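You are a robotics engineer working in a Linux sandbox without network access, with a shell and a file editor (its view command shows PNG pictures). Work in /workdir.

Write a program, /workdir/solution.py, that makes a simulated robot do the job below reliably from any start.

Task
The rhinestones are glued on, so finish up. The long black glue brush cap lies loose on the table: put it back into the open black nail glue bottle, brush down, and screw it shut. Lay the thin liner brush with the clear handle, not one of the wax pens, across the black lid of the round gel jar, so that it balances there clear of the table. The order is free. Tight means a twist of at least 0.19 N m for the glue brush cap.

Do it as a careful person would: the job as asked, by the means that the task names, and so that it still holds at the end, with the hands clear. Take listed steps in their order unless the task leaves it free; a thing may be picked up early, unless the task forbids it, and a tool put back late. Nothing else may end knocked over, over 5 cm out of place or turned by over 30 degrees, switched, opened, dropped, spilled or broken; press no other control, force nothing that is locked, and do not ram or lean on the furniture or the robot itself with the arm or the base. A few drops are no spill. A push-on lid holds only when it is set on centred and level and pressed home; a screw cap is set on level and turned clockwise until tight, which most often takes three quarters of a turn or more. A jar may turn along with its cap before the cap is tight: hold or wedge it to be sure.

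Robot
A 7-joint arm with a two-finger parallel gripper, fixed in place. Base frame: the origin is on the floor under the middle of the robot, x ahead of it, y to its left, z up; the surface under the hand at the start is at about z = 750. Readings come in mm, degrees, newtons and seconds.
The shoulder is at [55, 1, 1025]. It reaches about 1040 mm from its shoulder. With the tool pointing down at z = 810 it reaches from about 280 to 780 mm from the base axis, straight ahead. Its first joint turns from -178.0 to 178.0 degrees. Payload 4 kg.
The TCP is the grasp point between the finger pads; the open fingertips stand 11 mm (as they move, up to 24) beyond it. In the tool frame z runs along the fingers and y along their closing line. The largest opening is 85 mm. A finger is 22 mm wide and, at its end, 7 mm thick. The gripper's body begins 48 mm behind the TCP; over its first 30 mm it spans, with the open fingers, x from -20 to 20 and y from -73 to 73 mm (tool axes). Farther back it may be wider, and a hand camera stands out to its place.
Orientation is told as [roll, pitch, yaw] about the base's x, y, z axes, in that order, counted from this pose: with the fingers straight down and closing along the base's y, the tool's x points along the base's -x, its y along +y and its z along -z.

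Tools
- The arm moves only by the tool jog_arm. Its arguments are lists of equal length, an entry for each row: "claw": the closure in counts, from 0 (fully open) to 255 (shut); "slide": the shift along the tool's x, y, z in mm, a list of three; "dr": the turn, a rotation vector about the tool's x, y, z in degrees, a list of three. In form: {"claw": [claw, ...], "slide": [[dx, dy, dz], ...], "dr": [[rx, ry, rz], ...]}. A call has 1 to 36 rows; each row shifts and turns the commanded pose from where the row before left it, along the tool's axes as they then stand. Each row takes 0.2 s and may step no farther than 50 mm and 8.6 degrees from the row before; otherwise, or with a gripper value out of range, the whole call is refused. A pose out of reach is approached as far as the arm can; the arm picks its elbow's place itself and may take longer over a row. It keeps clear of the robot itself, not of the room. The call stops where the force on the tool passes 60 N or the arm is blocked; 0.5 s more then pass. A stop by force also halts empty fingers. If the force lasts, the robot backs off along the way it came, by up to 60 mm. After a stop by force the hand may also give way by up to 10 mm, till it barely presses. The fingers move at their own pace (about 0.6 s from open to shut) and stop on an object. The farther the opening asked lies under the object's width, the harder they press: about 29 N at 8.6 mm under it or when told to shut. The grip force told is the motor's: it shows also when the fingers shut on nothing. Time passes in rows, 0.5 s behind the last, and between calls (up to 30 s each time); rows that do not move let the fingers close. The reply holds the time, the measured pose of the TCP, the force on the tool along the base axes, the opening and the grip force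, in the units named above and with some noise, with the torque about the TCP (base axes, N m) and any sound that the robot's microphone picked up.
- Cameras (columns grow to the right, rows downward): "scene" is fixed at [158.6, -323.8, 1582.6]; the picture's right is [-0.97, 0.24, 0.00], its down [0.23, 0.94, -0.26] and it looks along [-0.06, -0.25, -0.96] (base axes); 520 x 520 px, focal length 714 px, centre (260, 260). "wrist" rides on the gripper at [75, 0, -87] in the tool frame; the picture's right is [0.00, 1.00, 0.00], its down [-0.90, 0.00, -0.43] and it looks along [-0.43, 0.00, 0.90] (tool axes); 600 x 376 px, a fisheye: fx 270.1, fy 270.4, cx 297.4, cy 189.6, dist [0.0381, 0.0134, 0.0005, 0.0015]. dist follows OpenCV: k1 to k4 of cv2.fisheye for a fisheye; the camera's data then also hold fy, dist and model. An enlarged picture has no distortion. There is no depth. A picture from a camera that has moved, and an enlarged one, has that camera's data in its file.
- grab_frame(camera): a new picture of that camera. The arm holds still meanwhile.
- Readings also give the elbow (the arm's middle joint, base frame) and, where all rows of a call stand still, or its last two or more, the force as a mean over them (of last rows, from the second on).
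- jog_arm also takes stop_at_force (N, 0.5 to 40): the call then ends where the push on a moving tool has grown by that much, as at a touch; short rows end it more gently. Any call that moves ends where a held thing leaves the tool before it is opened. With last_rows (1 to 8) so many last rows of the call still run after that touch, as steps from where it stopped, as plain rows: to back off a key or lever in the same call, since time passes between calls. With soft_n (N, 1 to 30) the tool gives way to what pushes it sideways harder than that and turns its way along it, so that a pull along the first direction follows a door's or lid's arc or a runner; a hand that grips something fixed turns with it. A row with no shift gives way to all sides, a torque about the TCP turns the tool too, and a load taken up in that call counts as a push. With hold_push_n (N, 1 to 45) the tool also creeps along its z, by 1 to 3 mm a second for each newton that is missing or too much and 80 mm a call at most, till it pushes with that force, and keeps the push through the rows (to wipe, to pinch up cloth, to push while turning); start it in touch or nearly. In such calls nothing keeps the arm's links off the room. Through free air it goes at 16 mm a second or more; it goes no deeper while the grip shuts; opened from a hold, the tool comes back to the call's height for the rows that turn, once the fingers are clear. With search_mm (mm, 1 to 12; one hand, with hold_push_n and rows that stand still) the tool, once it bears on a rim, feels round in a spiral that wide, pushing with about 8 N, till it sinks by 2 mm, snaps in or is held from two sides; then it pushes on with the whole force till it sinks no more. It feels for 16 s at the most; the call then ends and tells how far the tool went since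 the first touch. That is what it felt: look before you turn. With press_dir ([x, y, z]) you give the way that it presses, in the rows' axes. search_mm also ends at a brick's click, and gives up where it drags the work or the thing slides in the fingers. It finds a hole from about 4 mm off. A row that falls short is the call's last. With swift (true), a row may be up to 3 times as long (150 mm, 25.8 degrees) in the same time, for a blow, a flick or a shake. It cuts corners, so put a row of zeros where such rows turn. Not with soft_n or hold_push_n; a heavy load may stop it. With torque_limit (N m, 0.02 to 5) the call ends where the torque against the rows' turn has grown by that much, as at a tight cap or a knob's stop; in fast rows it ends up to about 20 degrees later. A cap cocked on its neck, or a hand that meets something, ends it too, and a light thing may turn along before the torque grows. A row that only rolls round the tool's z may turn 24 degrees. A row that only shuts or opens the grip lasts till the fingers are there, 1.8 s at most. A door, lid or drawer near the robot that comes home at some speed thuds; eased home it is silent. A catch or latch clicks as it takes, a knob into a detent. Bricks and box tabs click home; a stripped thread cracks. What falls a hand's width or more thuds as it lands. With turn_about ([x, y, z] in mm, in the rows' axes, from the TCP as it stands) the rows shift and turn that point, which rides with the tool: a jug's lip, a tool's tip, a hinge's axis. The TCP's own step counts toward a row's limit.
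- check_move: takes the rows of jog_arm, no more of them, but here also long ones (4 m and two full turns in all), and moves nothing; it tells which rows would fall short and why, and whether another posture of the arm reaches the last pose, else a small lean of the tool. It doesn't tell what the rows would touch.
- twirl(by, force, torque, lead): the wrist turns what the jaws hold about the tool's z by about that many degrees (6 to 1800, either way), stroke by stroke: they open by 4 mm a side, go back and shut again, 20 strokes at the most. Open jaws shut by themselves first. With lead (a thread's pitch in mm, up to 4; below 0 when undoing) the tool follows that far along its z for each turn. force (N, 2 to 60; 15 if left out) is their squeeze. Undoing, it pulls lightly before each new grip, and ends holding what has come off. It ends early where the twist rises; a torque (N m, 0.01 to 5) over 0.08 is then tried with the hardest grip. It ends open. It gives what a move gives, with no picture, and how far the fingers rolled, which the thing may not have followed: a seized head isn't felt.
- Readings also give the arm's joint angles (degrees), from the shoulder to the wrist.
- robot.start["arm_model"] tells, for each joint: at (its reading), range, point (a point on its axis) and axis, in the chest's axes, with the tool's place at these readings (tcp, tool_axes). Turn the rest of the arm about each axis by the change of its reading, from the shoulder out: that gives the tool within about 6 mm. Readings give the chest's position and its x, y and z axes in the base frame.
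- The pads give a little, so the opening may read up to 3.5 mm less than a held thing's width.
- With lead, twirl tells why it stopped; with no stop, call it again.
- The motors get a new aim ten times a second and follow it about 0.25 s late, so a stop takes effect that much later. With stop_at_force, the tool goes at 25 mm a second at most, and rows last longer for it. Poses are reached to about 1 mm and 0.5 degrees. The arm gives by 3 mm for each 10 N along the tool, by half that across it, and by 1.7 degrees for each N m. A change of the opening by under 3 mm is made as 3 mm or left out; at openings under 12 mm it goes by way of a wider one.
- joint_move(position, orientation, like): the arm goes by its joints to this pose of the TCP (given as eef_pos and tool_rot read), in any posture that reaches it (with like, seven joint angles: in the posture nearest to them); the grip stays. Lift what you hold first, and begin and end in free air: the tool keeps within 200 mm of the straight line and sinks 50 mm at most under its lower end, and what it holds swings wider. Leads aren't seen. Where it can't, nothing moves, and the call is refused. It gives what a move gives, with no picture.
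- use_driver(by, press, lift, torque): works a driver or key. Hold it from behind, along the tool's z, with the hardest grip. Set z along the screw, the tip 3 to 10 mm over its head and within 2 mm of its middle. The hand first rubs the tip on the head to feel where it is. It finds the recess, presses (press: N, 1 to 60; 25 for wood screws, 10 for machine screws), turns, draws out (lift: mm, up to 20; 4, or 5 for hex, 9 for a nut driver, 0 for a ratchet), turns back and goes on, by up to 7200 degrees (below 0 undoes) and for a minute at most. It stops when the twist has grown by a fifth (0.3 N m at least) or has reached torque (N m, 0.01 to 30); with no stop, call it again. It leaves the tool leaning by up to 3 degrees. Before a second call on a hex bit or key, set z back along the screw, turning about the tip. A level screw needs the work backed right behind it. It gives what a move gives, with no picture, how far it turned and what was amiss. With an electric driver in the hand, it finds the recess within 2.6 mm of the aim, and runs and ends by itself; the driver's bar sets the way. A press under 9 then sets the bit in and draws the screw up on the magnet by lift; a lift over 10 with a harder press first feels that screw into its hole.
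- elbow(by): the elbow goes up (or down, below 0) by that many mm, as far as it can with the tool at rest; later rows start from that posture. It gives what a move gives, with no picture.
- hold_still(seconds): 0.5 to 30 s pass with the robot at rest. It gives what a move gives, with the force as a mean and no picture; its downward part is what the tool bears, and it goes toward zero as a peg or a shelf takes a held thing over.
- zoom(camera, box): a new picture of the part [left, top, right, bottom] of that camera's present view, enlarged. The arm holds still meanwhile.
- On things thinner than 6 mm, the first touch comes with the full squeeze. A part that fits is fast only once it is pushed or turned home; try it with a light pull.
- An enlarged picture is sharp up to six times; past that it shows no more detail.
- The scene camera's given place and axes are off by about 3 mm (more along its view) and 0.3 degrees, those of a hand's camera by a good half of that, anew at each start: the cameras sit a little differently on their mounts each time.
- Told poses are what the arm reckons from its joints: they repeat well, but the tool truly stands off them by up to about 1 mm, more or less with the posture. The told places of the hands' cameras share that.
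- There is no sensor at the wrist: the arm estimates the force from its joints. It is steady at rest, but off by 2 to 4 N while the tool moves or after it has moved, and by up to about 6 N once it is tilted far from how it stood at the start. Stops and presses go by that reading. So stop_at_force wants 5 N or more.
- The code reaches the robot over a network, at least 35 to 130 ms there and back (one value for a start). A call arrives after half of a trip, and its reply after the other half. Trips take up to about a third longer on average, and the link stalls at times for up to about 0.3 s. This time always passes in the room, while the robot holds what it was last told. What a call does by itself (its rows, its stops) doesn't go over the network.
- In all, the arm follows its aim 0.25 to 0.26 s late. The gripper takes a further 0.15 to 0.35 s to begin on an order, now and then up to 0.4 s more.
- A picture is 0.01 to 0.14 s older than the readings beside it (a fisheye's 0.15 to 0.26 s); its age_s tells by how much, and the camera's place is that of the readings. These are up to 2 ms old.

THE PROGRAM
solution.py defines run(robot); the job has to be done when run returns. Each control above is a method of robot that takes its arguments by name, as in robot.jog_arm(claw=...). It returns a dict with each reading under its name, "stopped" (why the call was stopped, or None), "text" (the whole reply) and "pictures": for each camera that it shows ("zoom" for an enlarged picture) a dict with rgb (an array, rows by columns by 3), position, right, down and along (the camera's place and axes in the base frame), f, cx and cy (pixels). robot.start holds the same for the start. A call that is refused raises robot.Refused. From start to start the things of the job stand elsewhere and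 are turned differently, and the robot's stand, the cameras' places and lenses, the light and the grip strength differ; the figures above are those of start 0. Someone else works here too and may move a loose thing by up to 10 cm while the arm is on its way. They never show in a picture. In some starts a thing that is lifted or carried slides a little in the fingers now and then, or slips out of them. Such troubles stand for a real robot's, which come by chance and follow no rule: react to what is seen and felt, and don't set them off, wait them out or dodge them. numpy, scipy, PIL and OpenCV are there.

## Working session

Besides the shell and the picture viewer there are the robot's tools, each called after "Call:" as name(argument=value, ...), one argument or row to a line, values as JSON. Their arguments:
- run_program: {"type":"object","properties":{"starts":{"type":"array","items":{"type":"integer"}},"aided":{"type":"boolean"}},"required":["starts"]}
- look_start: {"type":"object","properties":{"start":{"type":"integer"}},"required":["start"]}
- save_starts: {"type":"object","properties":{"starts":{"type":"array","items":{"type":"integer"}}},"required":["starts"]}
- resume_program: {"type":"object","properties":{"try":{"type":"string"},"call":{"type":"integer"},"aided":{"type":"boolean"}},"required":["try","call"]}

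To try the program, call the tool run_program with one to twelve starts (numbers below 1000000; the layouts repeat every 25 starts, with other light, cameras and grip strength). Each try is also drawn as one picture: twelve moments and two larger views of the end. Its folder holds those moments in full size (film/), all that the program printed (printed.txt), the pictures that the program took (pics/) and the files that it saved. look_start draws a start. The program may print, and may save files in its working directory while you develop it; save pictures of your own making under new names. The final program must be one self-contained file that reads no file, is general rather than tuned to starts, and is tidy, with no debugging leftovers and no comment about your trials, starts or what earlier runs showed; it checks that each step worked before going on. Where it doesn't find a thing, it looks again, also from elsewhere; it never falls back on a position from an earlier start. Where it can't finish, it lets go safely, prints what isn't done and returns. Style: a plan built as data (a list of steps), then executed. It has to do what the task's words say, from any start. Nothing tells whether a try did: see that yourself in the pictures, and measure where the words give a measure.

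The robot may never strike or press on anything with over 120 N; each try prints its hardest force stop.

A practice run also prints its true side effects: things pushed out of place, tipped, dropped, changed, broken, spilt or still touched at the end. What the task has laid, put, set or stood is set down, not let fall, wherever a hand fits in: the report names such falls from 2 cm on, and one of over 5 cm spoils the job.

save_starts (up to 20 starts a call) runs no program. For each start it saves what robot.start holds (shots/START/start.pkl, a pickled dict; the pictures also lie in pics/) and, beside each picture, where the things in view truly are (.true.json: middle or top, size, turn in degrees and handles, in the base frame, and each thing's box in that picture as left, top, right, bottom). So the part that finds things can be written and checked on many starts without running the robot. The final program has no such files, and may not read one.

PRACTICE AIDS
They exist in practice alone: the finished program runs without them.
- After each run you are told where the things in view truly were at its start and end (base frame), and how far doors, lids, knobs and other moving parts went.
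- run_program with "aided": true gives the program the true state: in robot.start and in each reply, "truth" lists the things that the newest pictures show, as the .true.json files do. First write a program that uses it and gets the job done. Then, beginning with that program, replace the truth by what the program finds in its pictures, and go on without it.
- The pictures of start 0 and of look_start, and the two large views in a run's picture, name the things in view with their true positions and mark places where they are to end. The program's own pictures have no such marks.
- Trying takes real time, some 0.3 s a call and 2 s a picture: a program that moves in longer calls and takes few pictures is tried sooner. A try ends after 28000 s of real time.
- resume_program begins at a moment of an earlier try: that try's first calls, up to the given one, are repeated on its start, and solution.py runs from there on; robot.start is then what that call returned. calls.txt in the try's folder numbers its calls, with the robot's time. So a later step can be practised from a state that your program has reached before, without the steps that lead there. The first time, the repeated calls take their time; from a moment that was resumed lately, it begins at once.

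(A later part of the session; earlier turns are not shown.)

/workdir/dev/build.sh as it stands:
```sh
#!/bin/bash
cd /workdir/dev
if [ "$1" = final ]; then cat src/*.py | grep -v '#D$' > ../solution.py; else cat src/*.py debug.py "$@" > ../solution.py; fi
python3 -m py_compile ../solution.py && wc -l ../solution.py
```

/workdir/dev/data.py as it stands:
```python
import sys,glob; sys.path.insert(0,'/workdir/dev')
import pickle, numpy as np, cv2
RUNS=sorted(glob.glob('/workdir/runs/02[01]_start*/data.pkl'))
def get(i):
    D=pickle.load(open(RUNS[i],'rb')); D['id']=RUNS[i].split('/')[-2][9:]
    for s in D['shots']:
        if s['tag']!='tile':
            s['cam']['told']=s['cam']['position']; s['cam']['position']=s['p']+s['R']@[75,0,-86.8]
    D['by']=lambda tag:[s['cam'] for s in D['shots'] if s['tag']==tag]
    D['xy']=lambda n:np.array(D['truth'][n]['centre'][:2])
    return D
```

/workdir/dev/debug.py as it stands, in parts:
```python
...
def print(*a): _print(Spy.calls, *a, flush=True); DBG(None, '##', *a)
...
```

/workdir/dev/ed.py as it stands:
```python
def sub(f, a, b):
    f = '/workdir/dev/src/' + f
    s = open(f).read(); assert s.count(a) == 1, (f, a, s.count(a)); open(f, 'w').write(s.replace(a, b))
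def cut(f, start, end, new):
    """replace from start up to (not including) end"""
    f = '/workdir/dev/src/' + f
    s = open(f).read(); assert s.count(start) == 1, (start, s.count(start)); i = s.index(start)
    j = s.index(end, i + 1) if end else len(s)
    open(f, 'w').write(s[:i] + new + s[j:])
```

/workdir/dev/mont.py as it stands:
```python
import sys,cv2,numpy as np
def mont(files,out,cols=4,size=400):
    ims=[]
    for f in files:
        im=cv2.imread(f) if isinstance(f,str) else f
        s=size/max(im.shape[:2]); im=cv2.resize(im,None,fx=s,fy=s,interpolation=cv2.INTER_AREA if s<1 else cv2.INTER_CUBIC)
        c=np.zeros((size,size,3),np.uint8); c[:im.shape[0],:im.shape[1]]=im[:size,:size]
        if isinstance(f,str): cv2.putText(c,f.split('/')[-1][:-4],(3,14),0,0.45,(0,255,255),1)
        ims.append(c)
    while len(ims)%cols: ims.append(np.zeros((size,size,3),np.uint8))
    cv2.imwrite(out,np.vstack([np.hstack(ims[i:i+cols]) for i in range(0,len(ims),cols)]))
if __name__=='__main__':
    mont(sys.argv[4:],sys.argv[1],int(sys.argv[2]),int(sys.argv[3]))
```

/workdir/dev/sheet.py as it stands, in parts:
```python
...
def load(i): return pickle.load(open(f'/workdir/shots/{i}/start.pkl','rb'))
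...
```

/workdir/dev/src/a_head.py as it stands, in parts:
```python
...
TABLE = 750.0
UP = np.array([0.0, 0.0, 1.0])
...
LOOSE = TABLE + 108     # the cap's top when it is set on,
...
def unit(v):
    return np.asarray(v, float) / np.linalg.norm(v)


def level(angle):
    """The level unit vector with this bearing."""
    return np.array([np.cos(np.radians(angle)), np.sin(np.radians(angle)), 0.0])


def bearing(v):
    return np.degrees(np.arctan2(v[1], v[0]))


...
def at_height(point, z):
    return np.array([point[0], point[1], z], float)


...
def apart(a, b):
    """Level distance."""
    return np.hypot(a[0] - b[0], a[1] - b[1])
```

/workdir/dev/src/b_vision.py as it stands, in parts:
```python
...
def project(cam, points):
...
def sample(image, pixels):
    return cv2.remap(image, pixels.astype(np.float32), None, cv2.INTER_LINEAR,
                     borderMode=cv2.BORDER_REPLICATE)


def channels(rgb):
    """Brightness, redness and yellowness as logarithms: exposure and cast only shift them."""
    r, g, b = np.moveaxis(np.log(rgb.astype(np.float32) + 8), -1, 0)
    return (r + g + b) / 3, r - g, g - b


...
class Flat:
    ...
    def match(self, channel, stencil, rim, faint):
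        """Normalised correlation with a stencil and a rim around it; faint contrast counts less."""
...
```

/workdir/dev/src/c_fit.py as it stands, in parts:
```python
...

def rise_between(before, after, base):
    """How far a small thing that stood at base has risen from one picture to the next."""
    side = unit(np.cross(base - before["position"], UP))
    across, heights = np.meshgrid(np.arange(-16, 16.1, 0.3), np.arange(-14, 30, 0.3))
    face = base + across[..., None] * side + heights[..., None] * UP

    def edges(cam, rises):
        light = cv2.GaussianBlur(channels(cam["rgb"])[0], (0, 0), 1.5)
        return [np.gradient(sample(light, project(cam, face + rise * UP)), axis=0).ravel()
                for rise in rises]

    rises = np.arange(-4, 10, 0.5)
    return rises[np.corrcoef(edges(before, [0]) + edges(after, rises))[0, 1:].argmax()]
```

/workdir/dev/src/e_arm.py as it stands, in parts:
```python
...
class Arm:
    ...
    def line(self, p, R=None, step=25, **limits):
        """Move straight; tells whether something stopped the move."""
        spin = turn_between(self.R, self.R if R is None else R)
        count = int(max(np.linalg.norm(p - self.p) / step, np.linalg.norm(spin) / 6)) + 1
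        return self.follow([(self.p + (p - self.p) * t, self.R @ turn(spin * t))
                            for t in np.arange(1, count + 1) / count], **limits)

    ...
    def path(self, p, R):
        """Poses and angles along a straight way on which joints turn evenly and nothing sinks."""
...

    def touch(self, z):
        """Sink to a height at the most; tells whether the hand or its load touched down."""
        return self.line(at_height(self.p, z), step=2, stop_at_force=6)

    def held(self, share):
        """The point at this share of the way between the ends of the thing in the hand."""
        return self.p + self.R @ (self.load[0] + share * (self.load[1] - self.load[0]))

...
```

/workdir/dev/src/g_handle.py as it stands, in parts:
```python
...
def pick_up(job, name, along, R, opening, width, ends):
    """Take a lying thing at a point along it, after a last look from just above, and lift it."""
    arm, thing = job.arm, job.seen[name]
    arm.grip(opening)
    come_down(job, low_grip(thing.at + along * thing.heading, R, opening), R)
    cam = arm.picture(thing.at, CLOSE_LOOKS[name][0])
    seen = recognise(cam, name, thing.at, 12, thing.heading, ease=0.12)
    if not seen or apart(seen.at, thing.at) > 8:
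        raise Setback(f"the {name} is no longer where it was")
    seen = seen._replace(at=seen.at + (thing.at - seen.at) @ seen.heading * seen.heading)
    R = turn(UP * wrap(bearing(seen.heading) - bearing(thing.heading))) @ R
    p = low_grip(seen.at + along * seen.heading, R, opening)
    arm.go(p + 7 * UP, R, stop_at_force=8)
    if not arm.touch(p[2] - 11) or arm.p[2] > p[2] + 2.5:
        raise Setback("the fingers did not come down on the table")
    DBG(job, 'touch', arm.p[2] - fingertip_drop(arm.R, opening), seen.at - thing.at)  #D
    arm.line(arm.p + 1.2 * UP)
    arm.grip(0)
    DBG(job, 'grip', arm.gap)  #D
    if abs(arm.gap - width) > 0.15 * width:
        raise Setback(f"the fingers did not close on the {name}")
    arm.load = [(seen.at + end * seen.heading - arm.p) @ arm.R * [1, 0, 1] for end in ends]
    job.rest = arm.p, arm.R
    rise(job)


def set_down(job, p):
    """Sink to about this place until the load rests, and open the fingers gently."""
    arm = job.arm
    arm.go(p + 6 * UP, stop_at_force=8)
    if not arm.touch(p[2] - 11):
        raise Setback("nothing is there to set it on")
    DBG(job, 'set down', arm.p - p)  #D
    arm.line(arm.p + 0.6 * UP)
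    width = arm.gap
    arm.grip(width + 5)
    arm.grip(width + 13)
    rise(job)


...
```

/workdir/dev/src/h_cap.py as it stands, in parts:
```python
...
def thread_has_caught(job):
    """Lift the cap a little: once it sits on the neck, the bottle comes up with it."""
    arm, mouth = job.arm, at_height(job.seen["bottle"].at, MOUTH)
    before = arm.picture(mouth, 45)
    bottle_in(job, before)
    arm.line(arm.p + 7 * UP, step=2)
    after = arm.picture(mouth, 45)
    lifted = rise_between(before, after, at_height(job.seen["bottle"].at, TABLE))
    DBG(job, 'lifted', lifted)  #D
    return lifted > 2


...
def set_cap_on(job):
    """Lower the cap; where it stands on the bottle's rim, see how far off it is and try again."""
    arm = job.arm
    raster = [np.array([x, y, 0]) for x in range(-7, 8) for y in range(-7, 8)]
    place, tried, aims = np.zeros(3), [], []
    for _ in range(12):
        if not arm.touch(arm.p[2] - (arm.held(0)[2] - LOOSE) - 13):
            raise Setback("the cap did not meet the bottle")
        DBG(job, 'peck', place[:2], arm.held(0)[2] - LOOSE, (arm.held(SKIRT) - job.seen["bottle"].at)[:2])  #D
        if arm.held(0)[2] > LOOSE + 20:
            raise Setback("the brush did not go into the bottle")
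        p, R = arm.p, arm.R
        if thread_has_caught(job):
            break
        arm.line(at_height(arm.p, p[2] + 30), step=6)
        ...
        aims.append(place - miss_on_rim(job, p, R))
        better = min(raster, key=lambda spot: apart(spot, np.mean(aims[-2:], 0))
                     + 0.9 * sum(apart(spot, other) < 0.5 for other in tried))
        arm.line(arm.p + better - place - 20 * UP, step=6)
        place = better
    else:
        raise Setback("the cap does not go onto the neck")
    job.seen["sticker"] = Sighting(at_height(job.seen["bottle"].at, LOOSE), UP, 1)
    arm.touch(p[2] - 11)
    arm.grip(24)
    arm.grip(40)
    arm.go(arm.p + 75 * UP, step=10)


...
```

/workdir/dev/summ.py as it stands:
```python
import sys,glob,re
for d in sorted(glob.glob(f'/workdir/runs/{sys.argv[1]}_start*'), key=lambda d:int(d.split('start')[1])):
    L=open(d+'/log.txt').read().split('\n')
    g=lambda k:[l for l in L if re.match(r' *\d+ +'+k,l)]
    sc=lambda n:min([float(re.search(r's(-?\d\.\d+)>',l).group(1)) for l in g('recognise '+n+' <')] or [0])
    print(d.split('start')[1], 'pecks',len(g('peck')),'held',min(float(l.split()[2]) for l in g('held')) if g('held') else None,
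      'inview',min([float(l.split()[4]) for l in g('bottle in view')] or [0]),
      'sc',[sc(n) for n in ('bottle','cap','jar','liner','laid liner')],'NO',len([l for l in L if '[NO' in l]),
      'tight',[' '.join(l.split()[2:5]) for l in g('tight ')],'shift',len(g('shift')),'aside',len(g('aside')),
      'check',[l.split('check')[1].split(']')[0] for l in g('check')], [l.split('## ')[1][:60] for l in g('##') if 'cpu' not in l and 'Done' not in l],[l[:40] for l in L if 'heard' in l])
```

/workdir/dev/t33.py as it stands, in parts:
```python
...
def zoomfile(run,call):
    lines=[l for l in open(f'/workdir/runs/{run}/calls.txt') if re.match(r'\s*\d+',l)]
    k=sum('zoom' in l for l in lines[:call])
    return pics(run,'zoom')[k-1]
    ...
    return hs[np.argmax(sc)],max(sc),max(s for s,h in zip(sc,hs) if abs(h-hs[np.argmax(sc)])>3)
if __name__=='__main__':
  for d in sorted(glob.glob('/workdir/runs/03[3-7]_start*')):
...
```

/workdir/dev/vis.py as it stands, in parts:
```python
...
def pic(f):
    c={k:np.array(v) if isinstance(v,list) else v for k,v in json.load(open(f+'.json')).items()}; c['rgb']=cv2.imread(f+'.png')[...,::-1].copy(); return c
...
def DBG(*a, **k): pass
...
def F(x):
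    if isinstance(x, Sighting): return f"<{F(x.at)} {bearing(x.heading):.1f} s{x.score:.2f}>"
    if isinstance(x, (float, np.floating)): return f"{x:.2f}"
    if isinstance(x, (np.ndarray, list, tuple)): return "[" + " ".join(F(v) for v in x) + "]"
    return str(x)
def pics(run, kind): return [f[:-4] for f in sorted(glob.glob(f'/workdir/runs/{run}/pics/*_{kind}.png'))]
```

View /tmp/m.png

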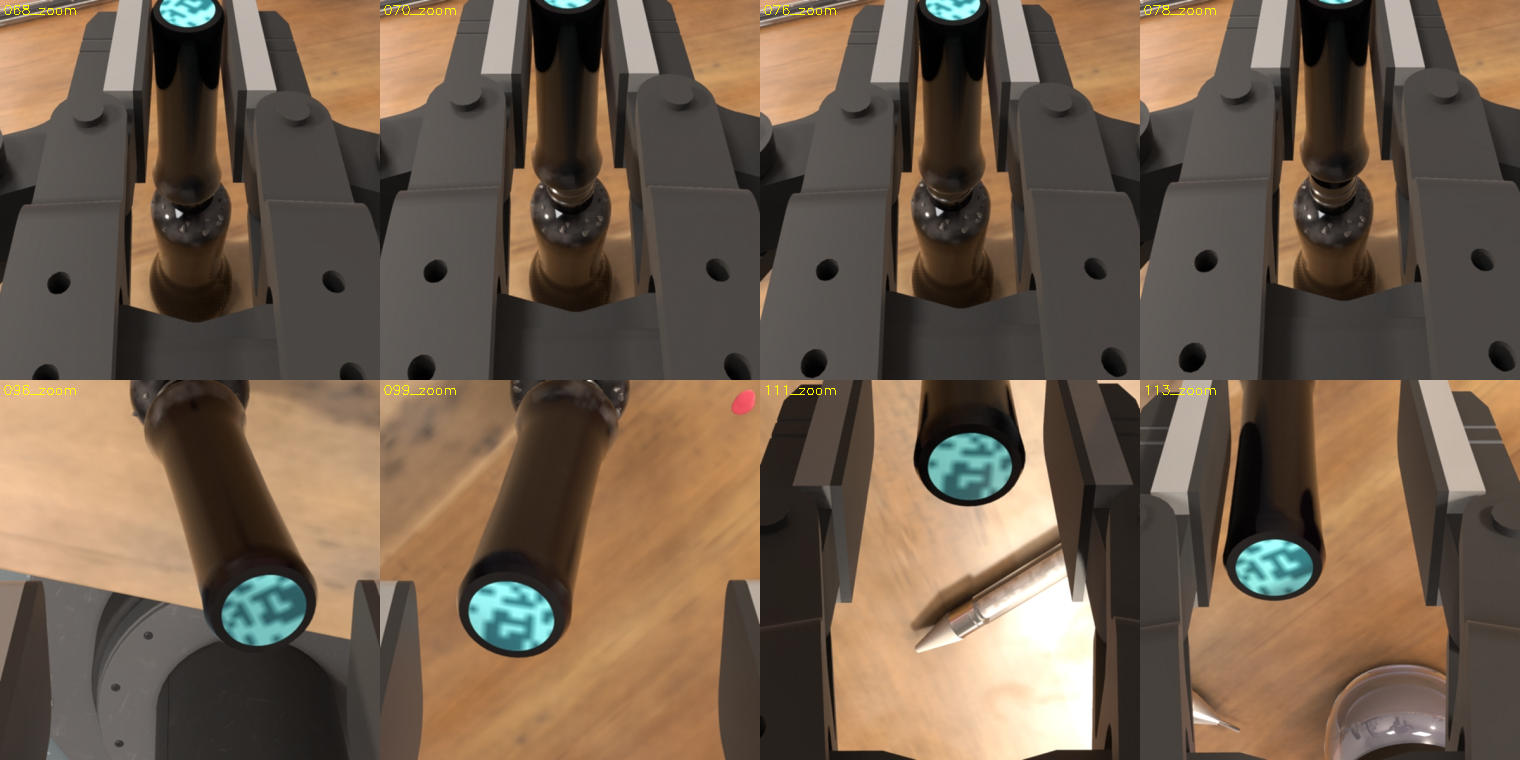

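```bash
cd /workdir/dev; cat vis.py | head -40; python3 - <<'E'
import glob,re
rows=[]
for d in sorted(glob.glob('/workdir/runs/03[3-9]_start*')+glob.glob('/workdir/runs/04*_start*')):
    L=open(d+'/log.txt').read().split('\n')
    for i,l in enumerate(L):
        if re.match(r' *\d+ peck',l):
            dep=float(l.split(']')[1].split()[0])
            lf=[m for m in L[i:i+5] if 'lifted' in m]
            if lf: rows.append((dep,float(lf[0].split()[2]),d.split('/')[-1],int(l.split()[0])))
rows.sort()
print(len(rows))
print(' '.join(f'{a:.1f}/{b:.1f}' for a,b,_,_ in rows))
print([r for r in rows if (r[0]>0.5)==(r[1]>2)])
E
```

```text
from data import *
import time, json
from mont import mont
exec(''.join(open(f).read() for f in sorted(glob.glob('/workdir/dev/src/*.py'))))
def pic(f):
    c={k:np.array(v) if isinstance(v,list) else v for k,v in json.load(open(f+'.json')).items()}; c['rgb']=cv2.imread(f+'.png')[...,::-1].copy(); return c
def draw(cam,items,gain=1.6):
    im=cv2.convertScaleAbs(cam['rgb'][...,::-1].copy(),alpha=gain)
    for base,axis,prof in items:
        for u,v in outline(cam,base,axis,prof)[0].astype(int): im[v,u]=(0,255,0)
    return im
def shot(i):
    s=pickle.load(open(f'/workdir/shots/{i}/start.pkl','rb'))
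    J=json.load(open(glob.glob(f'/workdir/shots/{i}/pics/*scene*true.json')[0])); J=J if isinstance(J,list) else J.get('things',J)
    return s,{t['name']:t for t in J}
class Fake:
    def __init__(s,start): s.start=start
def DBG(*a, **k): pass
def SAVE(*a, **k): pass
def F(x):
    if isinstance(x, Sighting): return f"<{F(x.at)} {bearing(x.heading):.1f} s{x.score:.2f}>"
    if isinstance(x, (float, np.floating)): return f"{x:.2f}"
    if isinstance(x, (np.ndarray, list, tuple)): return "[" + " ".join(F(v) for v in x) + "]"
    return str(x)
def pics(run, kind): return [f[:-4] for f in sorted(glob.glob(f'/workdir/runs/{run}/pics/*_{kind}.png'))]
105
-2.7/4.0 -2.4/5.5 -2.2/7.5 -2.1/7.7 -2.0/6.1 -2.0/6.0 -1.9/6.2 -1.8/4.9 -1.8/6.0 -1.7/5.7 -1.7/6.2 -1.7/6.3 -1.7/6.6 -1.6/6.7 -1.6/6.9 -1.6/5.1 -1.6/6.1 -1.6/7.1 -1.5/5.5 -1.4/5.5 -1.4/8.4 -1.4/6.5 -1.4/8.0 -1.3/5.4 -1.3/6.6 -1.3/6.1 -1.3/8.0 -1.2/6.5 -1.2/6.4 -1.2/8.9 -1.1/6.0 -1.0/3.5 -1.0/6.2 -0.9/7.5 -0.9/5.5 -0.9/6.0 -0.8/5.5 -0.8/6.9 -0.7/7.5 -0.7/8.0 -0.7/6.6 -0.7/6.5 -0.6/4.2 -0.6/6.0 -0.6/6.2 -0.5/7.0 -0.5/7.0 -0.5/6.3 -0.5/6.5 -0.5/6.5 -0.3/7.3 -0.2/6.0 0.2/6.3 0.6/6.5 1.5/-0.3 1.7/-0.6 1.9/3.5 2.0/-1.0 2.1/-1.2 2.1/-0.8 2.1/0.3 2.1/3.3 2.1/-0.3 2.2/-0.0 2.2/-0.5 2.3/-0.6 2.3/0.9 2.3/0.8 2.3/-1.5 2.3/-1.4 2.4/5.5 2.4/-0.6 2.4/-0.5 2.4/-2.0 2.5/-1.3 2.5/0.1 2.5/-0.3 2.6/0.3 2.6/8.0 2.6/-1.5 2.8/0.7 2.8/1.1 2.8/0.3 2.8/6.0 2.8/-1.0 2.9/-0.3 2.9/-0.5 3.0/-0.8 3.1/-1.5 3.1/0.6 3.2/-1.0 3.2/-1.0 3.3/0.9 3.3/3.5 3.3/-1.1 3.3/0.1 3.4/-0.7 3.5/-0.1 3.5/-2.3 3.7/0.5 3.8/-1.5 3.9/-2.0 4.2/-0.2 4.3/0.6 4.3/0.1
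[(0.55, 6.5, '042_start219', 53), (1.94, 3.54, '034_start61', 51), (2.11, 3.29, '037_start76', 132), (2.36, 5.5, '042_start220', 57), (2.63, 8.0, '039_start83', 158), (2.82, 6.0, '040_start11', 59), (3.29, 3.5, '042_start214', 60)]
```

```bash
cd /workdir/dev; cat > t44.py <<'E'
from vis import *
import re
def dataset():
    out=[]
    for d in sorted(glob.glob('/workdir/runs/03[3-9]_start*')+glob.glob('/workdir/runs/04*_start*')):
        run=d.split('/')[-1]
        L=open(d+'/log.txt').read().split('\n')
        calls=[l for l in open(d+'/calls.txt') if re.match(r'\s*\d+',l)]; zs=pics(run,'zoom')
        zf=lambda call: zs[sum('zoom' in l for l in calls[:call])-1]
        b=None
        for i,l in enumerate(L):
            w=l.replace('[',' ').replace(']',' ').split()
            if len(w)>3 and w[1]=='bottle' and w[2]!='in' and w[2]!='grip': b=np.array([float(w[2]),float(w[3]),750])
            if len(w)>3 and w[1]=='SHIFT' or (len(w)>3 and w[2]=='SHIFT' and w[3]=='bottle'): b=b+[float(w[4]),float(w[5]),0]
            if len(w)>3 and w[1]=='bottle' and w[2]=='in' and float(w[4])>0.17: b=b+[float(w[5]),float(w[6]),0]
            if len(w)>2 and w[1]=='peck': dep=float(w[4]); c0=int(w[0])
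            if len(w)>2 and w[1]=='lifted':
                nxt=[m for m in L[i+1:] if re.match(r' *\d+ (top|peck) ',m)]
                top=None
                if nxt and ' top ' in nxt[0]: top=np.array([float(x) for x in nxt[0].split('[')[1].split(']')[0].split()])
                out.append(dict(run=run,call=c0,before=zf(c0+1),after=zf(c0+3),base=b.copy(),dep=dep,lifted=float(w[2]),top=top))
    return out
if __name__=='__main__':
    D=dataset(); pickle.dump(D,open('/tmp/lifts.pkl','wb'))
    odd=[r for r in D if (r['dep']>0.5)==(r['lifted']>2) or 2<r['lifted']<5]
    ims=[]
    for r in odd:
        print(r['run'],r['dep'],r['lifted'],F(r['top']-r['base']) if r['top'] is not None else None)
        for k in ('before','after'):
            c=pic(r[k]); u,v=project(c,r['base']+45*UP).astype(int); h=c['rgb'].shape[0]//5
            im=cv2.convertScaleAbs(c['rgb'][max(0,v-h):v+h,max(0,u-h):u+h,::-1].copy(),alpha=1.6); cv2.putText(im,r['run'][4:]+k[0],(3,20),0,0.7,(0,255,255),2); ims.append(im)
    mont(ims,'/tmp/m.png',6,250)
    print(np.round(sorted([apart(r['top'],r['base']) for r in D if r['top'] is not None]),1))
    print(np.round(sorted([r['top'][2] for r in D if r['top'] is not None]),1))
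E
python3 t44.py
```

```text
034_start61 1.94 3.54 [-2.07 1.58 108.43]
035_start106 -1.0 3.52 [-1.28 1.57 107.12]
035_start108 -0.63 4.16 [-1.34 0.61 108.03]
037_start76 2.11 3.29 [14.36 -4.75 110.69]
037_start80 -1.8 4.94 [-1.61 -0.53 107.99]
039_start83 2.63 8.0 [-0.45 1.77 108.24]
040_start11 2.82 6.0 [0.50 2.34 107.64]
042_start214 3.29 3.5 [-9.77 1.81 110.92]
042_start216 -2.68 4.0 [-0.55 1.28 107.81]
042_start219 0.55 6.5 [0.41 1.03 108.44]
042_start220 2.36 5.5 [-3.01 0.98 107.63]
[ 0.   0.1  0.2  0.3  0.3  0.3  0.3  0.3  0.3  0.4  0.4  0.5  0.5  0.5
  0.6  0.7  0.7  0.7  0.7  0.7  0.7  0.7  0.7  0.8  0.8  0.8  0.8  0.8
  0.8  0.9  1.   1.   1.   1.1  1.1  1.1  1.1  1.2  1.2  1.2  1.3  1.3
  1.3  1.3  1.3  1.4  1.4  1.5  1.7  1.7  1.8  1.8  2.   2.1  2.4  2.6
  3.2  3.5  9.9 15.1]
[857.1 857.1 857.4 857.5 857.6 857.6 857.6 857.6 857.6 857.7 857.7 857.8
 857.8 857.8 857.8 857.8 857.8 857.8 857.8 857.9 857.9 857.9 857.9 858.
 858.  858.  858.  858.  858.  858.  858.  858.  858.1 858.1 858.1 858.1
 858.2 858.2 858.2 858.2 858.2 858.2 858.3 858.3 858.4 858.4 858.4 858.4
 858.4 858.4 858.4 858.5 858.6 858.7 858.9 859.  859.1 859.4 860.7 860.9]
```

View /tmp/m.png

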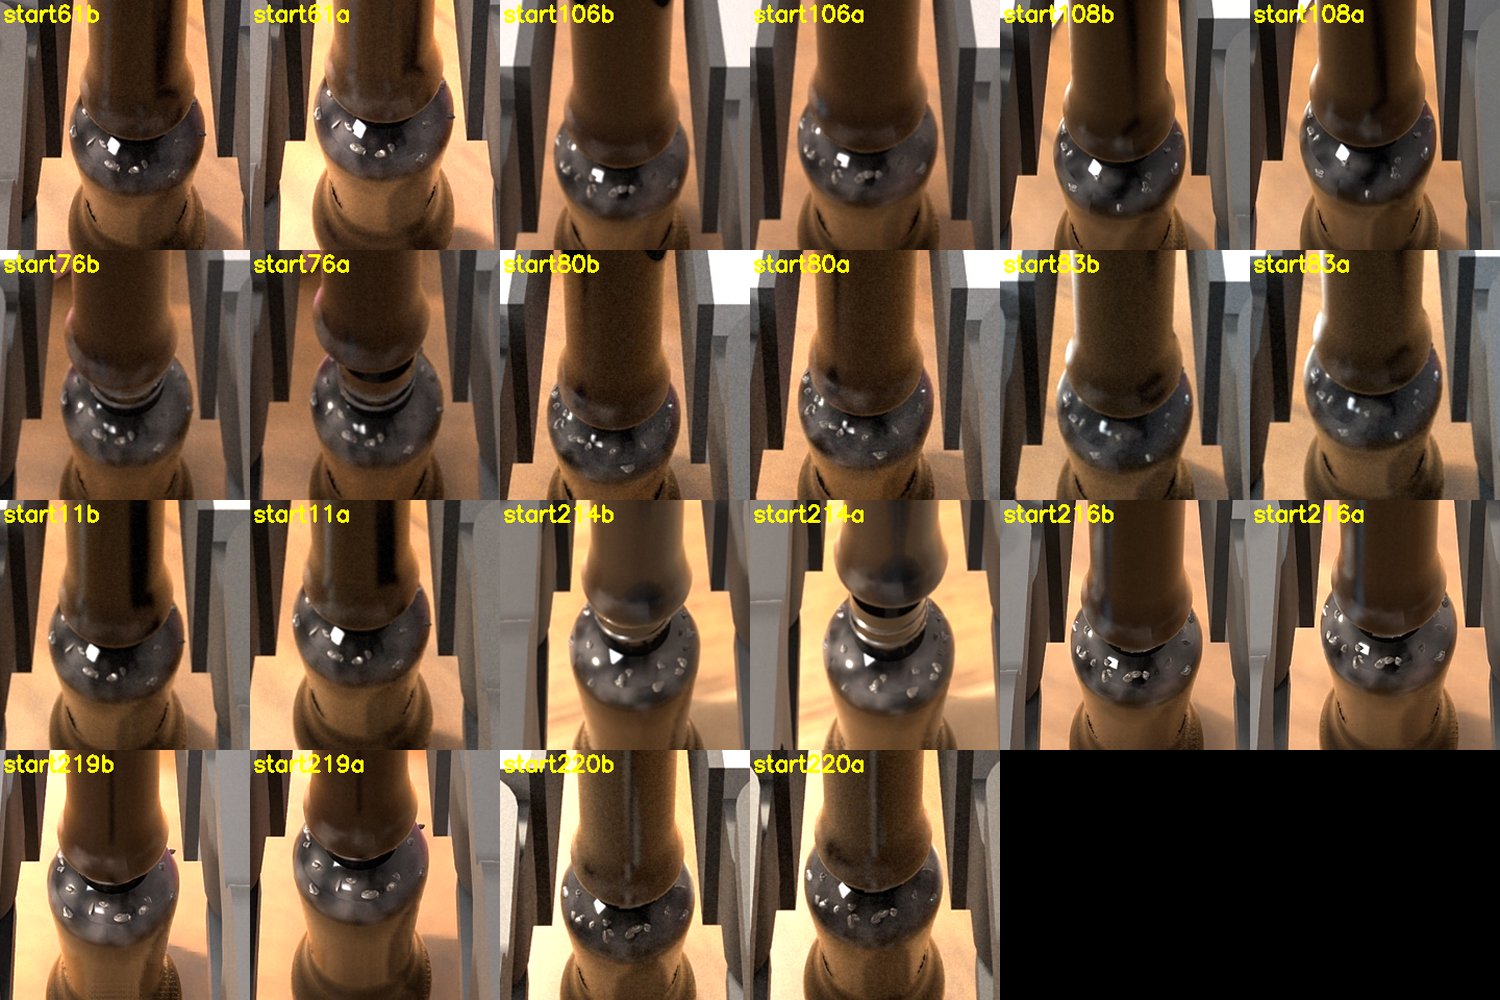

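```bash
cd /workdir/dev; cat > t45.py <<'E'
from vis import *
D=pickle.load(open('/tmp/lifts.pkl','rb'))
def rb(before, after, point, half=6):
    side = unit(np.cross(point - before["position"], UP))
    step=0.25
    def face(cam, wide, low, high):
        across, heights = np.meshgrid(np.arange(-wide, wide, step), np.arange(low, high, step))
        light = cv2.GaussianBlur(channels(cam["rgb"])[0], (0, 0), 1.5)
        return sample(light, project(cam, point + across[..., None] * side + heights[..., None] * UP))
    fit = cv2.matchTemplate(face(after, 14, -half-4, half+11), face(before, 11, -half, half), cv2.TM_CCOEFF_NORMED).max(1)
    k=fit.argmax(); rs=np.arange(len(fit))*step-4
    return rs[k], fit[k], fit[np.abs(rs-rs[k])>3.5].max()
for r in D:
    r['lab']= r['top'] is not None and apart(r['top'],r['base'])<6
    r['b'],r['a']=pic(r['before']),pic(r['after'])
for h,half in ((34,6),(32,6),(36,5),(30,8),(33,7)):
    res=np.array([(*rb(r['b'],r['a'],r['base']+h*UP,half),r['lab'],r['a']['position'][2]-r['b']['position'][2]) for r in D])
    c,n=res[res[:,3]==1],res[res[:,3]==0]
    print(h,half,'caught',np.sort(c[:,0])[[0,1,2,-1]],'not',np.sort(n[:,0])[[0,-3,-2,-1]],'fit',res[:,1].min().round(2),'margin',np.sort(res[:,1]-res[:,2])[:3].round(2),'hand',res[:,4].min().round(1),res[:,4].max().round(1), 'rel', np.sort(c[:,0]-c[:,4])[[0,-1]].round(1), np.sort(n[:,0]-n[:,4])[[0,-1]].round(1))
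E
python3 t45.py
```

```text
34 6 caught [4.5  4.5  4.75 7.75] not [-3.5  -0.25  0.    6.5 ] fit 0.82 margin [0.01 0.11 0.12] hand 6.1 7.8 rel [-2.7  1.1] [-11.1  -0.7]
32 6 caught [4.5  4.5  4.75 7.75] not [-3.5  -0.25 -0.25  0.  ] fit 0.79 margin [0.01 0.04 0.12] hand 6.1 7.8 rel [-2.7  1.1] [-11.1  -6.7]
36 5 caught [4.5  4.5  4.75 7.75] not [-3.5  0.   0.   5. ] fit 0.78 margin [0.08 0.08 0.1 ] hand 6.1 7.8 rel [-2.7  1.1] [-11.1  -2.2]
30 8 caught [4.5  4.5  4.75 7.75] not [-3.5  -0.25 -0.25  0.  ] fit 0.87 margin [0.05 0.12 0.15] hand 6.1 7.8 rel [-2.7  1.1] [-11.1  -6.7]
33 7 caught [4.5  4.5  4.75 7.75] not [-3.5  -0.25  0.    0.  ] fit 0.8 margin [0.   0.11 0.12] hand 6.1 7.8 rel [-2.7  1.1] [-11.1  -6.7]
```

```bash
cd /workdir/dev; cat >> t45.py <<'E'
print()
def front(r,h,d=11):
    return r['base']+h*UP+d*level(bearing(r['b']['position']-r['base']))
for h,half in ((42,5),(40,6),(38,8),(41,8),(36,10),(39,10),(40,4)):
    res=np.array([(*rb(r['b'],r['a'],front(r,h),half),r['lab']) for r in D])
    c,n=res[res[:,3]==1],res[res[:,3]==0]
    o=np.argsort(res[:,1]-res[:,2])[:3]
    print(h,half,'caught',np.sort(c[:,0])[[0,1,2,-1]],'not',np.sort(n[:,0])[[0,-3,-2,-1]],'fit',res[:,1].min().round(2),'margin',(res[:,1]-res[:,2])[o].round(2),[D[i]['run'] for i in o])
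print([round(float(np.degrees(np.arcsin(unit(r['b']['position']-front(r,40))[2])))) for r in D])
E
python3 t45.py | tail -9
```

```text
42 5 caught [4.5  4.75 4.75 8.  ] not [-2.25  0.75  0.75  1.  ] fit 0.95 margin [0.05 0.07 0.09] ['035_start107', '042_start219', '033_start19']
40 6 caught [4.5  4.5  4.75 8.  ] not [-2.    0.75  1.    1.  ] fit 0.93 margin [0.06 0.07 0.08] ['042_start219', '035_start107', '033_start19']
38 8 caught [4.5 4.5 4.5 8. ] not [-1.75  1.    1.    1.25] fit 0.91 margin [0.06 0.07 0.08] ['042_start219', '033_start19', '042_start217']
41 8 caught [4.5  4.5  4.75 8.  ] not [-2.    0.75  0.75  1.  ] fit 0.94 margin [0.08 0.08 0.09] ['035_start107', '034_start70', '042_start217']
36 10 caught [4.25 4.5  4.5  8.  ] not [-1.5  1.   1.   1. ] fit 0.89 margin [0.07 0.08 0.08] ['035_start107', '042_start217', '034_start70']
39 10 caught [4.5  4.5  4.75 8.  ] not [-1.75  1.    1.    1.  ] fit 0.92 margin [0.08 0.08 0.08] ['035_start107', '034_start70', '042_start219']
40 4 caught [4.5 4.5 4.5 8. ] not [-2.  1.  1.  1.] fit 0.93 margin [0.04 0.06 0.07] ['035_start107', '042_start219', '035_start105']
[65, 65, 64, 60, 63, 65, 64, 63, 62, 64, 64, 66, 64, 62, 61, 65, 64, 66, 65, 65, 64, 65, 61, 64, 62, 61, 64, 65, 65, 65, 64, 61, 60, 64, 65, 64, 65, 65, 65, 65, 65, 65, 65, 65, 65, 69, 70, 68, 62, 65, 58, 64, 63, 65, 65, 64, 65, 64, 65, 64, 64, 65, 64, 65, 66, 65, 63, 65, 65, 67, 67, 64, 64, 68, 67, 66, 65, 64, 64, 65, 65, 64, 64, 65, 64, 63, 64, 64, 60, 59, 59, 65, 65, 65, 63, 66, 66, 65, 65, 61, 63, 64, 65, 61, 60]
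```

```bash
cd /workdir/dev; python3 - <<'E'
from ed import *
cut('c_fit.py','def rise_between(',None,'''def rise_between(before, after, point):
    """How far the face of a small thing around a point has risen from one picture to the next."""
    side, step, sunk = unit(np.cross(point - before["position"], UP)), 0.25, 4

    def face(cam, half, low, high):
        across, heights = np.meshgrid(np.arange(-half, half, step), np.arange(low, high, step))
        pixels = project(cam, point + across[..., None] * side + heights[..., None] * UP)
        light = sample(cv2.GaussianBlur(channels(cam["rgb"])[0], (0, 0), 1.5), pixels)
        return light - cv2.GaussianBlur(light, (0, 0), 2 / step)

    fits = cv2.matchTemplate(face(after, 14, -8 - sunk, 19), face(before, 11, -8, 8),
                             cv2.TM_CCOEFF_NORMED)
    return fits.max(1).argmax() * step - sunk


''')
sub('h_cap.py','''    lifted = rise_between(before, after, at_height(job.seen["bottle"].at, TABLE))
    DBG(job, 'lifted', lifted)  #D
    return lifted > 2
''','''    shoulder = at_height(job.seen["bottle"].at, TABLE + 41)
    shoulder += 11 * level(bearing(before["position"] - shoulder))
    lifted = rise_between(before, after, shoulder)
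    DBG(job, 'lifted', lifted)  #D
    return lifted > 3
''')
E
cat > t46.py <<'E'
from vis import *
D=pickle.load(open('/tmp/lifts.pkl','rb'))
_mt=cv2.matchTemplate; last=[0]
def mt(*a):
    last[0]=_mt(*a); return last[0]
cv2.matchTemplate=mt
res=[]
for r in D:
    lab= r['top'] is not None and apart(r['top'],r['base'])<6
    b,a=pic(r['before']),pic(r['after'])
    for off in ([0,0,0],[2,0,0],[0,2,0],[-2,0,0],[0,-2,0]):
        s=r['base']+41*UP+off; s=s+11*level(bearing(b['position']-s))
        v=rise_between(b,a,s); f=last[0].max(1); rs=np.arange(len(f))*.25-4
        res.append((v,lab,f.max(),f.max()-f[abs(rs-v)>3.5].max()))
res=np.array(res); c,n=res[res[:,1]==1],res[res[:,1]==0]
print(len(c),len(n),np.sort(c[:,0])[[0,1,-1]],np.sort(n[:,0])[[0,-2,-1]],np.sort(res[:,2])[:3],np.sort(res[:,3])[:5])
E
python3 t46.py; tail -c 300 src/c_fit.py | cat -A | tail -4; sed -n 28,40p ../runs/042_start221/log.txt >/dev/null; python3 - <<'E'
import sys; sys.path.insert(0,'/workdir/dev')
from t33 import *
mont([zoomfile('042_start221',c)+'.png' for c in (31,55,76,84)]+[zoomfile('042_start219',int(l.split()[0]))+'.png' for l in open('/workdir/runs/042_start219/log.txt') if 'recognise liner' in l or 'recognise jar' in l][:4],'/tmp/m.png',4,380)
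E
grep -E "recognise (liner|jar)" ../runs/042_start219/log.txt; grep -h "\[NO" ../runs/042*/log.txt
```

```text
290 235 [4.5 4.5 8. ] [-2.    1.25  1.5 ] [0.65838176 0.68171346 0.71829993] [0.12616801 0.13378727 0.21871901 0.2380321  0.24629927]
                             cv2.TM_CCOEFF_NORMED)$
    return fits.max(1).argmax() * step - sunk$
$
$
163   recognise jar <[15.00 -644.84 795.00] 0.0 s0.76> 
166   recognise liner <[77.10 -577.44 754.50] -100.5 s0.66> 
172   recognise liner <[77.10 -577.04 754.50] -100.5 s0.54> 
185   recognise jar <[15.70 -644.84 795.00] 0.0 s0.40> 
 18   recognise bottle [NO <[76.88 -473.45 780.00] 0.0 s0.65>] 
 16   recognise bottle [NO <[390.27 -355.12 780.00] 0.0 s0.67>] 
 17   recognise bottle [NO <[72.60 -524.75 780.00] 0.0 s0.65>] 
 17   recognise bottle [NO <[25.61 -473.62 780.00] 0.0 s0.63>] 
 21   recognise bottle [NO <[52.41 -592.42 780.00] 0.0 s0.49>] 
 17   recognise bottle [NO <[73.59 -523.39 780.00] 0.0 s0.62>] 
 15   recognise bottle [NO <[-22.11 -474.11 780.00] 0.0 s0.66>] 
```

View /tmp/m.png

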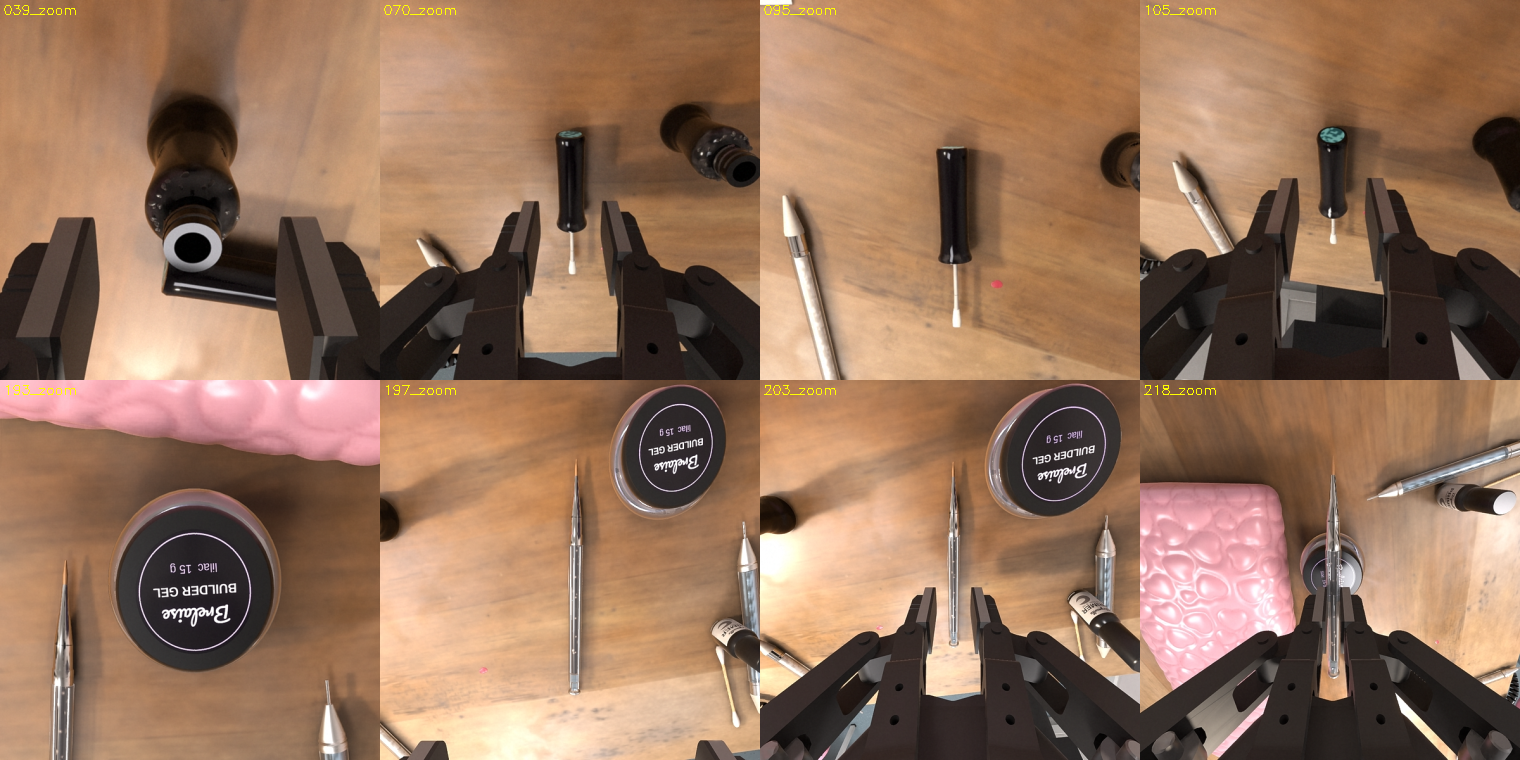

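```bash
cd /workdir; grep -H " set down" runs/03[3-9]*/log.txt runs/04*/log.txt | tr -d '[]' | awk '$NF+0!=$NF{} {z=$7+0; if (z>1.5||z<-2) print}' | cut -c1-110; grep -h " set down" runs/03[3-9]*/log.txt runs/04*/log.txt | wc -l; grep -h "##" runs/03[3-6]*/log.txt runs/04[02]*/log.txt | sed -E 's/^ *[0-9]+ ## //; s/  [CBL]\[.*//' | grep -v -E "cpu|Done" | sort | uniq -c
cd dev; python3 - <<'E'
from ed import *
cut('e_arm.py','    def touch(self, z):','    def held(self','''    def touch(self, z, slack=2.5):
        """Sink until the hand or its load touches down near a height; tells whether it did.

        A touch that comes early by more than slack is felt for again.
        """
        for _ in range(3):
            touched = self.line(at_height(self.p, z - 12), step=2, stop_at_force=6)
            if self.p[2] < z + slack:
                break
        return touched

''')
sub('g_handle.py','if not arm.touch(p[2] - 11) or','if not arm.touch(p[2]) or')
sub('g_handle.py','if not arm.touch(p[2] - 11):','if not arm.touch(p[2]):')
sub('h_cap.py','arm.touch(arm.p[2] - (arm.held(0)[2] - LOOSE) - 13):','arm.touch(arm.p[2] - (arm.held(0)[2] - LOOSE), slack=6):')
sub('h_cap.py','    arm.touch(p[2] - 11)\n','    arm.touch(p[2])\n')
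E
grep -n "touch(" src/*.py; cut -c1-120 ../runs/035_start104/log.txt | sed -n 14,100p | grep -v -E "recognise"
```

```text
runs/042_start221/log.txt: 67 set down 0.67 -0.38 7.10 
78
      1 screw the cap down: the cap's top is not where it should be 
      1 set the cap on: the cap does not go onto the neck 
      1 tighten the cap: the cap is not on the bottle 
      1 tighten the cap: the cap is not tight 
src/e_arm.py:177:    def touch(self, z, slack=2.5):
src/g_handle.py:73:    if not arm.touch(p[2]) or arm.p[2] > p[2] + 2.5:
src/g_handle.py:90:    if not arm.touch(p[2]):
src/h_cap.py:208:        if not arm.touch(arm.p[2] - (arm.held(0)[2] - LOOSE), slack=6):
src/h_cap.py:228:    arm.touch(p[2])
src/j_plan.py:46:        arm.touch(TABLE)
 34 touch 749.63 [0.60 -0.30 0.00] 
 36 grip 18.10 
 38 -- aim the cap 
 48 hover [-13.00 47.00 2.00 113.00 -106.00 -78.00 20.00] 
 49 held 0.75 1 [-2.50 -0.36 3.27] [-3.08 -0.20 1.00] 18.10 
 51 held 0.75 1 [0.08 0.05 -0.16] [0.13 0.15 0.04] 18.10 
 51 bottle in view 0.54 [-1.09 0.07] 
 52 -- set the cap on 
 53 peck [0.00 0.00] 2.10 [-0.35 -0.44] 
 54 bottle in view 0.69 [-0.08 -0.11] 
 56 lifted -0.79 0.70 
 58 held 0.71 1 [-0.30 0.08 0.44] [-0.38 -0.03 0.10] 18.10 
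 58 miss [0.34 1.09] 
 60 peck [0 -1] 2.21 [0.03 -1.25] 
 61 bottle in view 0.66 [-0.05 0.06] 
 63 lifted -0.48 0.70 
 65 held 0.71 1 [0.23 0.01 -0.24] [0.27 -0.09 -0.10] 18.10 
 65 miss [0.67 -0.13] 
 67 peck [-1 -1] 2.56 [-0.84 -1.34] 
 68 bottle in view 0.65 [0.19 -0.09] 
 70 lifted 0.29 0.58 
 72 held 0.74 1 [0.07 0.04 -0.23] [0.08 0.01 -0.19] 18.10 
 72 miss [-0.51 -0.05] 
 74 peck [-1 0] 2.31 [-0.70 -0.31] 
 75 bottle in view 0.71 [0.16 0.18] 
 77 lifted 0.89 0.53 
 79 held 0.71 1 [-0.11 -0.01 0.23] [-0.13 -0.01 0.15] 18.10 
 79 miss [-0.35 0.67] 
 81 peck [-1 -2] 2.31 [-1.16 -1.77] 
 82 bottle in view 0.70 [-0.36 -0.29] 
 84 lifted -0.58 0.72 
 86 held 0.71 1 [-0.12 -0.05 -0.00] [-0.15 0.11 -0.12] 18.10 
 86 miss [-0.25 -0.09] 
 88 peck [0 -2] 2.20 [0.33 -2.22] 
 89 bottle in view 0.66 [-0.00 -0.06] 
 91 lifted -0.02 0.68 
 93 held 0.73 1 [0.12 -0.07 -0.03] [0.13 -0.18 -0.00] 18.10 
 93 miss [0.98 -1.02] 
 95 peck [-2 -1] 2.32 [-1.88 -1.62] 
 96 bottle in view 0.70 [-0.03 -0.04] 
 98 lifted 0.78 0.70 
100 held 0.74 1 [0.04 -0.02 -0.00] [0.06 -0.07 0.05] 18.10 
100 miss [-1.30 -0.45] 
102 peck [-1 -1] 1.96 [-0.72 -1.64] 
103 bottle in view 0.65 [-0.01 -0.34] 
105 lifted -1.03 0.29 
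107 held 0.72 1 [-0.03 -0.01 0.05] [-0.05 0.05 -0.03] 18.10 
107 miss [-0.10 0.16] 
109 peck [-2 0] 2.52 [-1.28 -0.30] 
110 bottle in view 0.70 [-0.15 0.18] 
112 lifted -0.32 0.42 
114 held 0.72 1 [-0.16 -0.01 0.17] [-0.20 -0.06 -0.01] 18.10 
114 miss [-0.58 0.69] 
116 peck [-2 -2] 2.13 [-0.92 -2.21] 
117 bottle in view 0.66 [0.24 0.18] 
119 lifted -0.35 0.71 
121 held 0.75 1 [0.11 0.21 -0.22] [0.13 0.24 -0.13] 18.10 
121 miss [-0.77 -0.94] 
123 peck [-2 -1] 2.49 [-1.60 -1.87] 
124 bottle in view 0.68 [-0.29 -0.31] 
126 lifted -1.31 0.36 
128 held 0.75 1 [0.18 -0.02 -0.11] [0.19 -0.07 -0.04] 18.10 
128 miss [-0.82 -0.55] 
130 peck [-1 0] 2.49 [0.19 -1.64] 
131 bottle in view 0.67 [0.29 -0.14] 
133 lifted 0.11 0.53 
135 held 0.75 1 [-0.06 -0.15 0.03] [-0.09 -0.22 -0.09] 18.10 
135 miss [0.60 -0.38] 
136 ## set the cap on: the cap does not go onto the neck 
150 set down [0.80 0.00 0.30] 
156 -- survey 
168 -- find the bottle 
172 -- gauge the bottle 
178 bottle 328.45 -388.09 [-0.12 -0.05 -0.38] 
178 -- find the cap 
181 -- make room 
181 -- take the cap 
181 cap grip 13 20.00 6.25 
190 touch 749.39 [0.00 0.70 0.00] 
192 grip 18.10 
194 -- aim the cap 
204 hover [-96.00 40.00 0.00 124.00 96.00 -71.00 -17.00] 
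```

```bash
cd /workdir/dev; ./build.sh; sed -i "s/'sc',\[sc/'lift',[l.split()[2] for l in g('lifted')],'sc',[sc/" summ.py
```

```text
1455 ../solution.py
```

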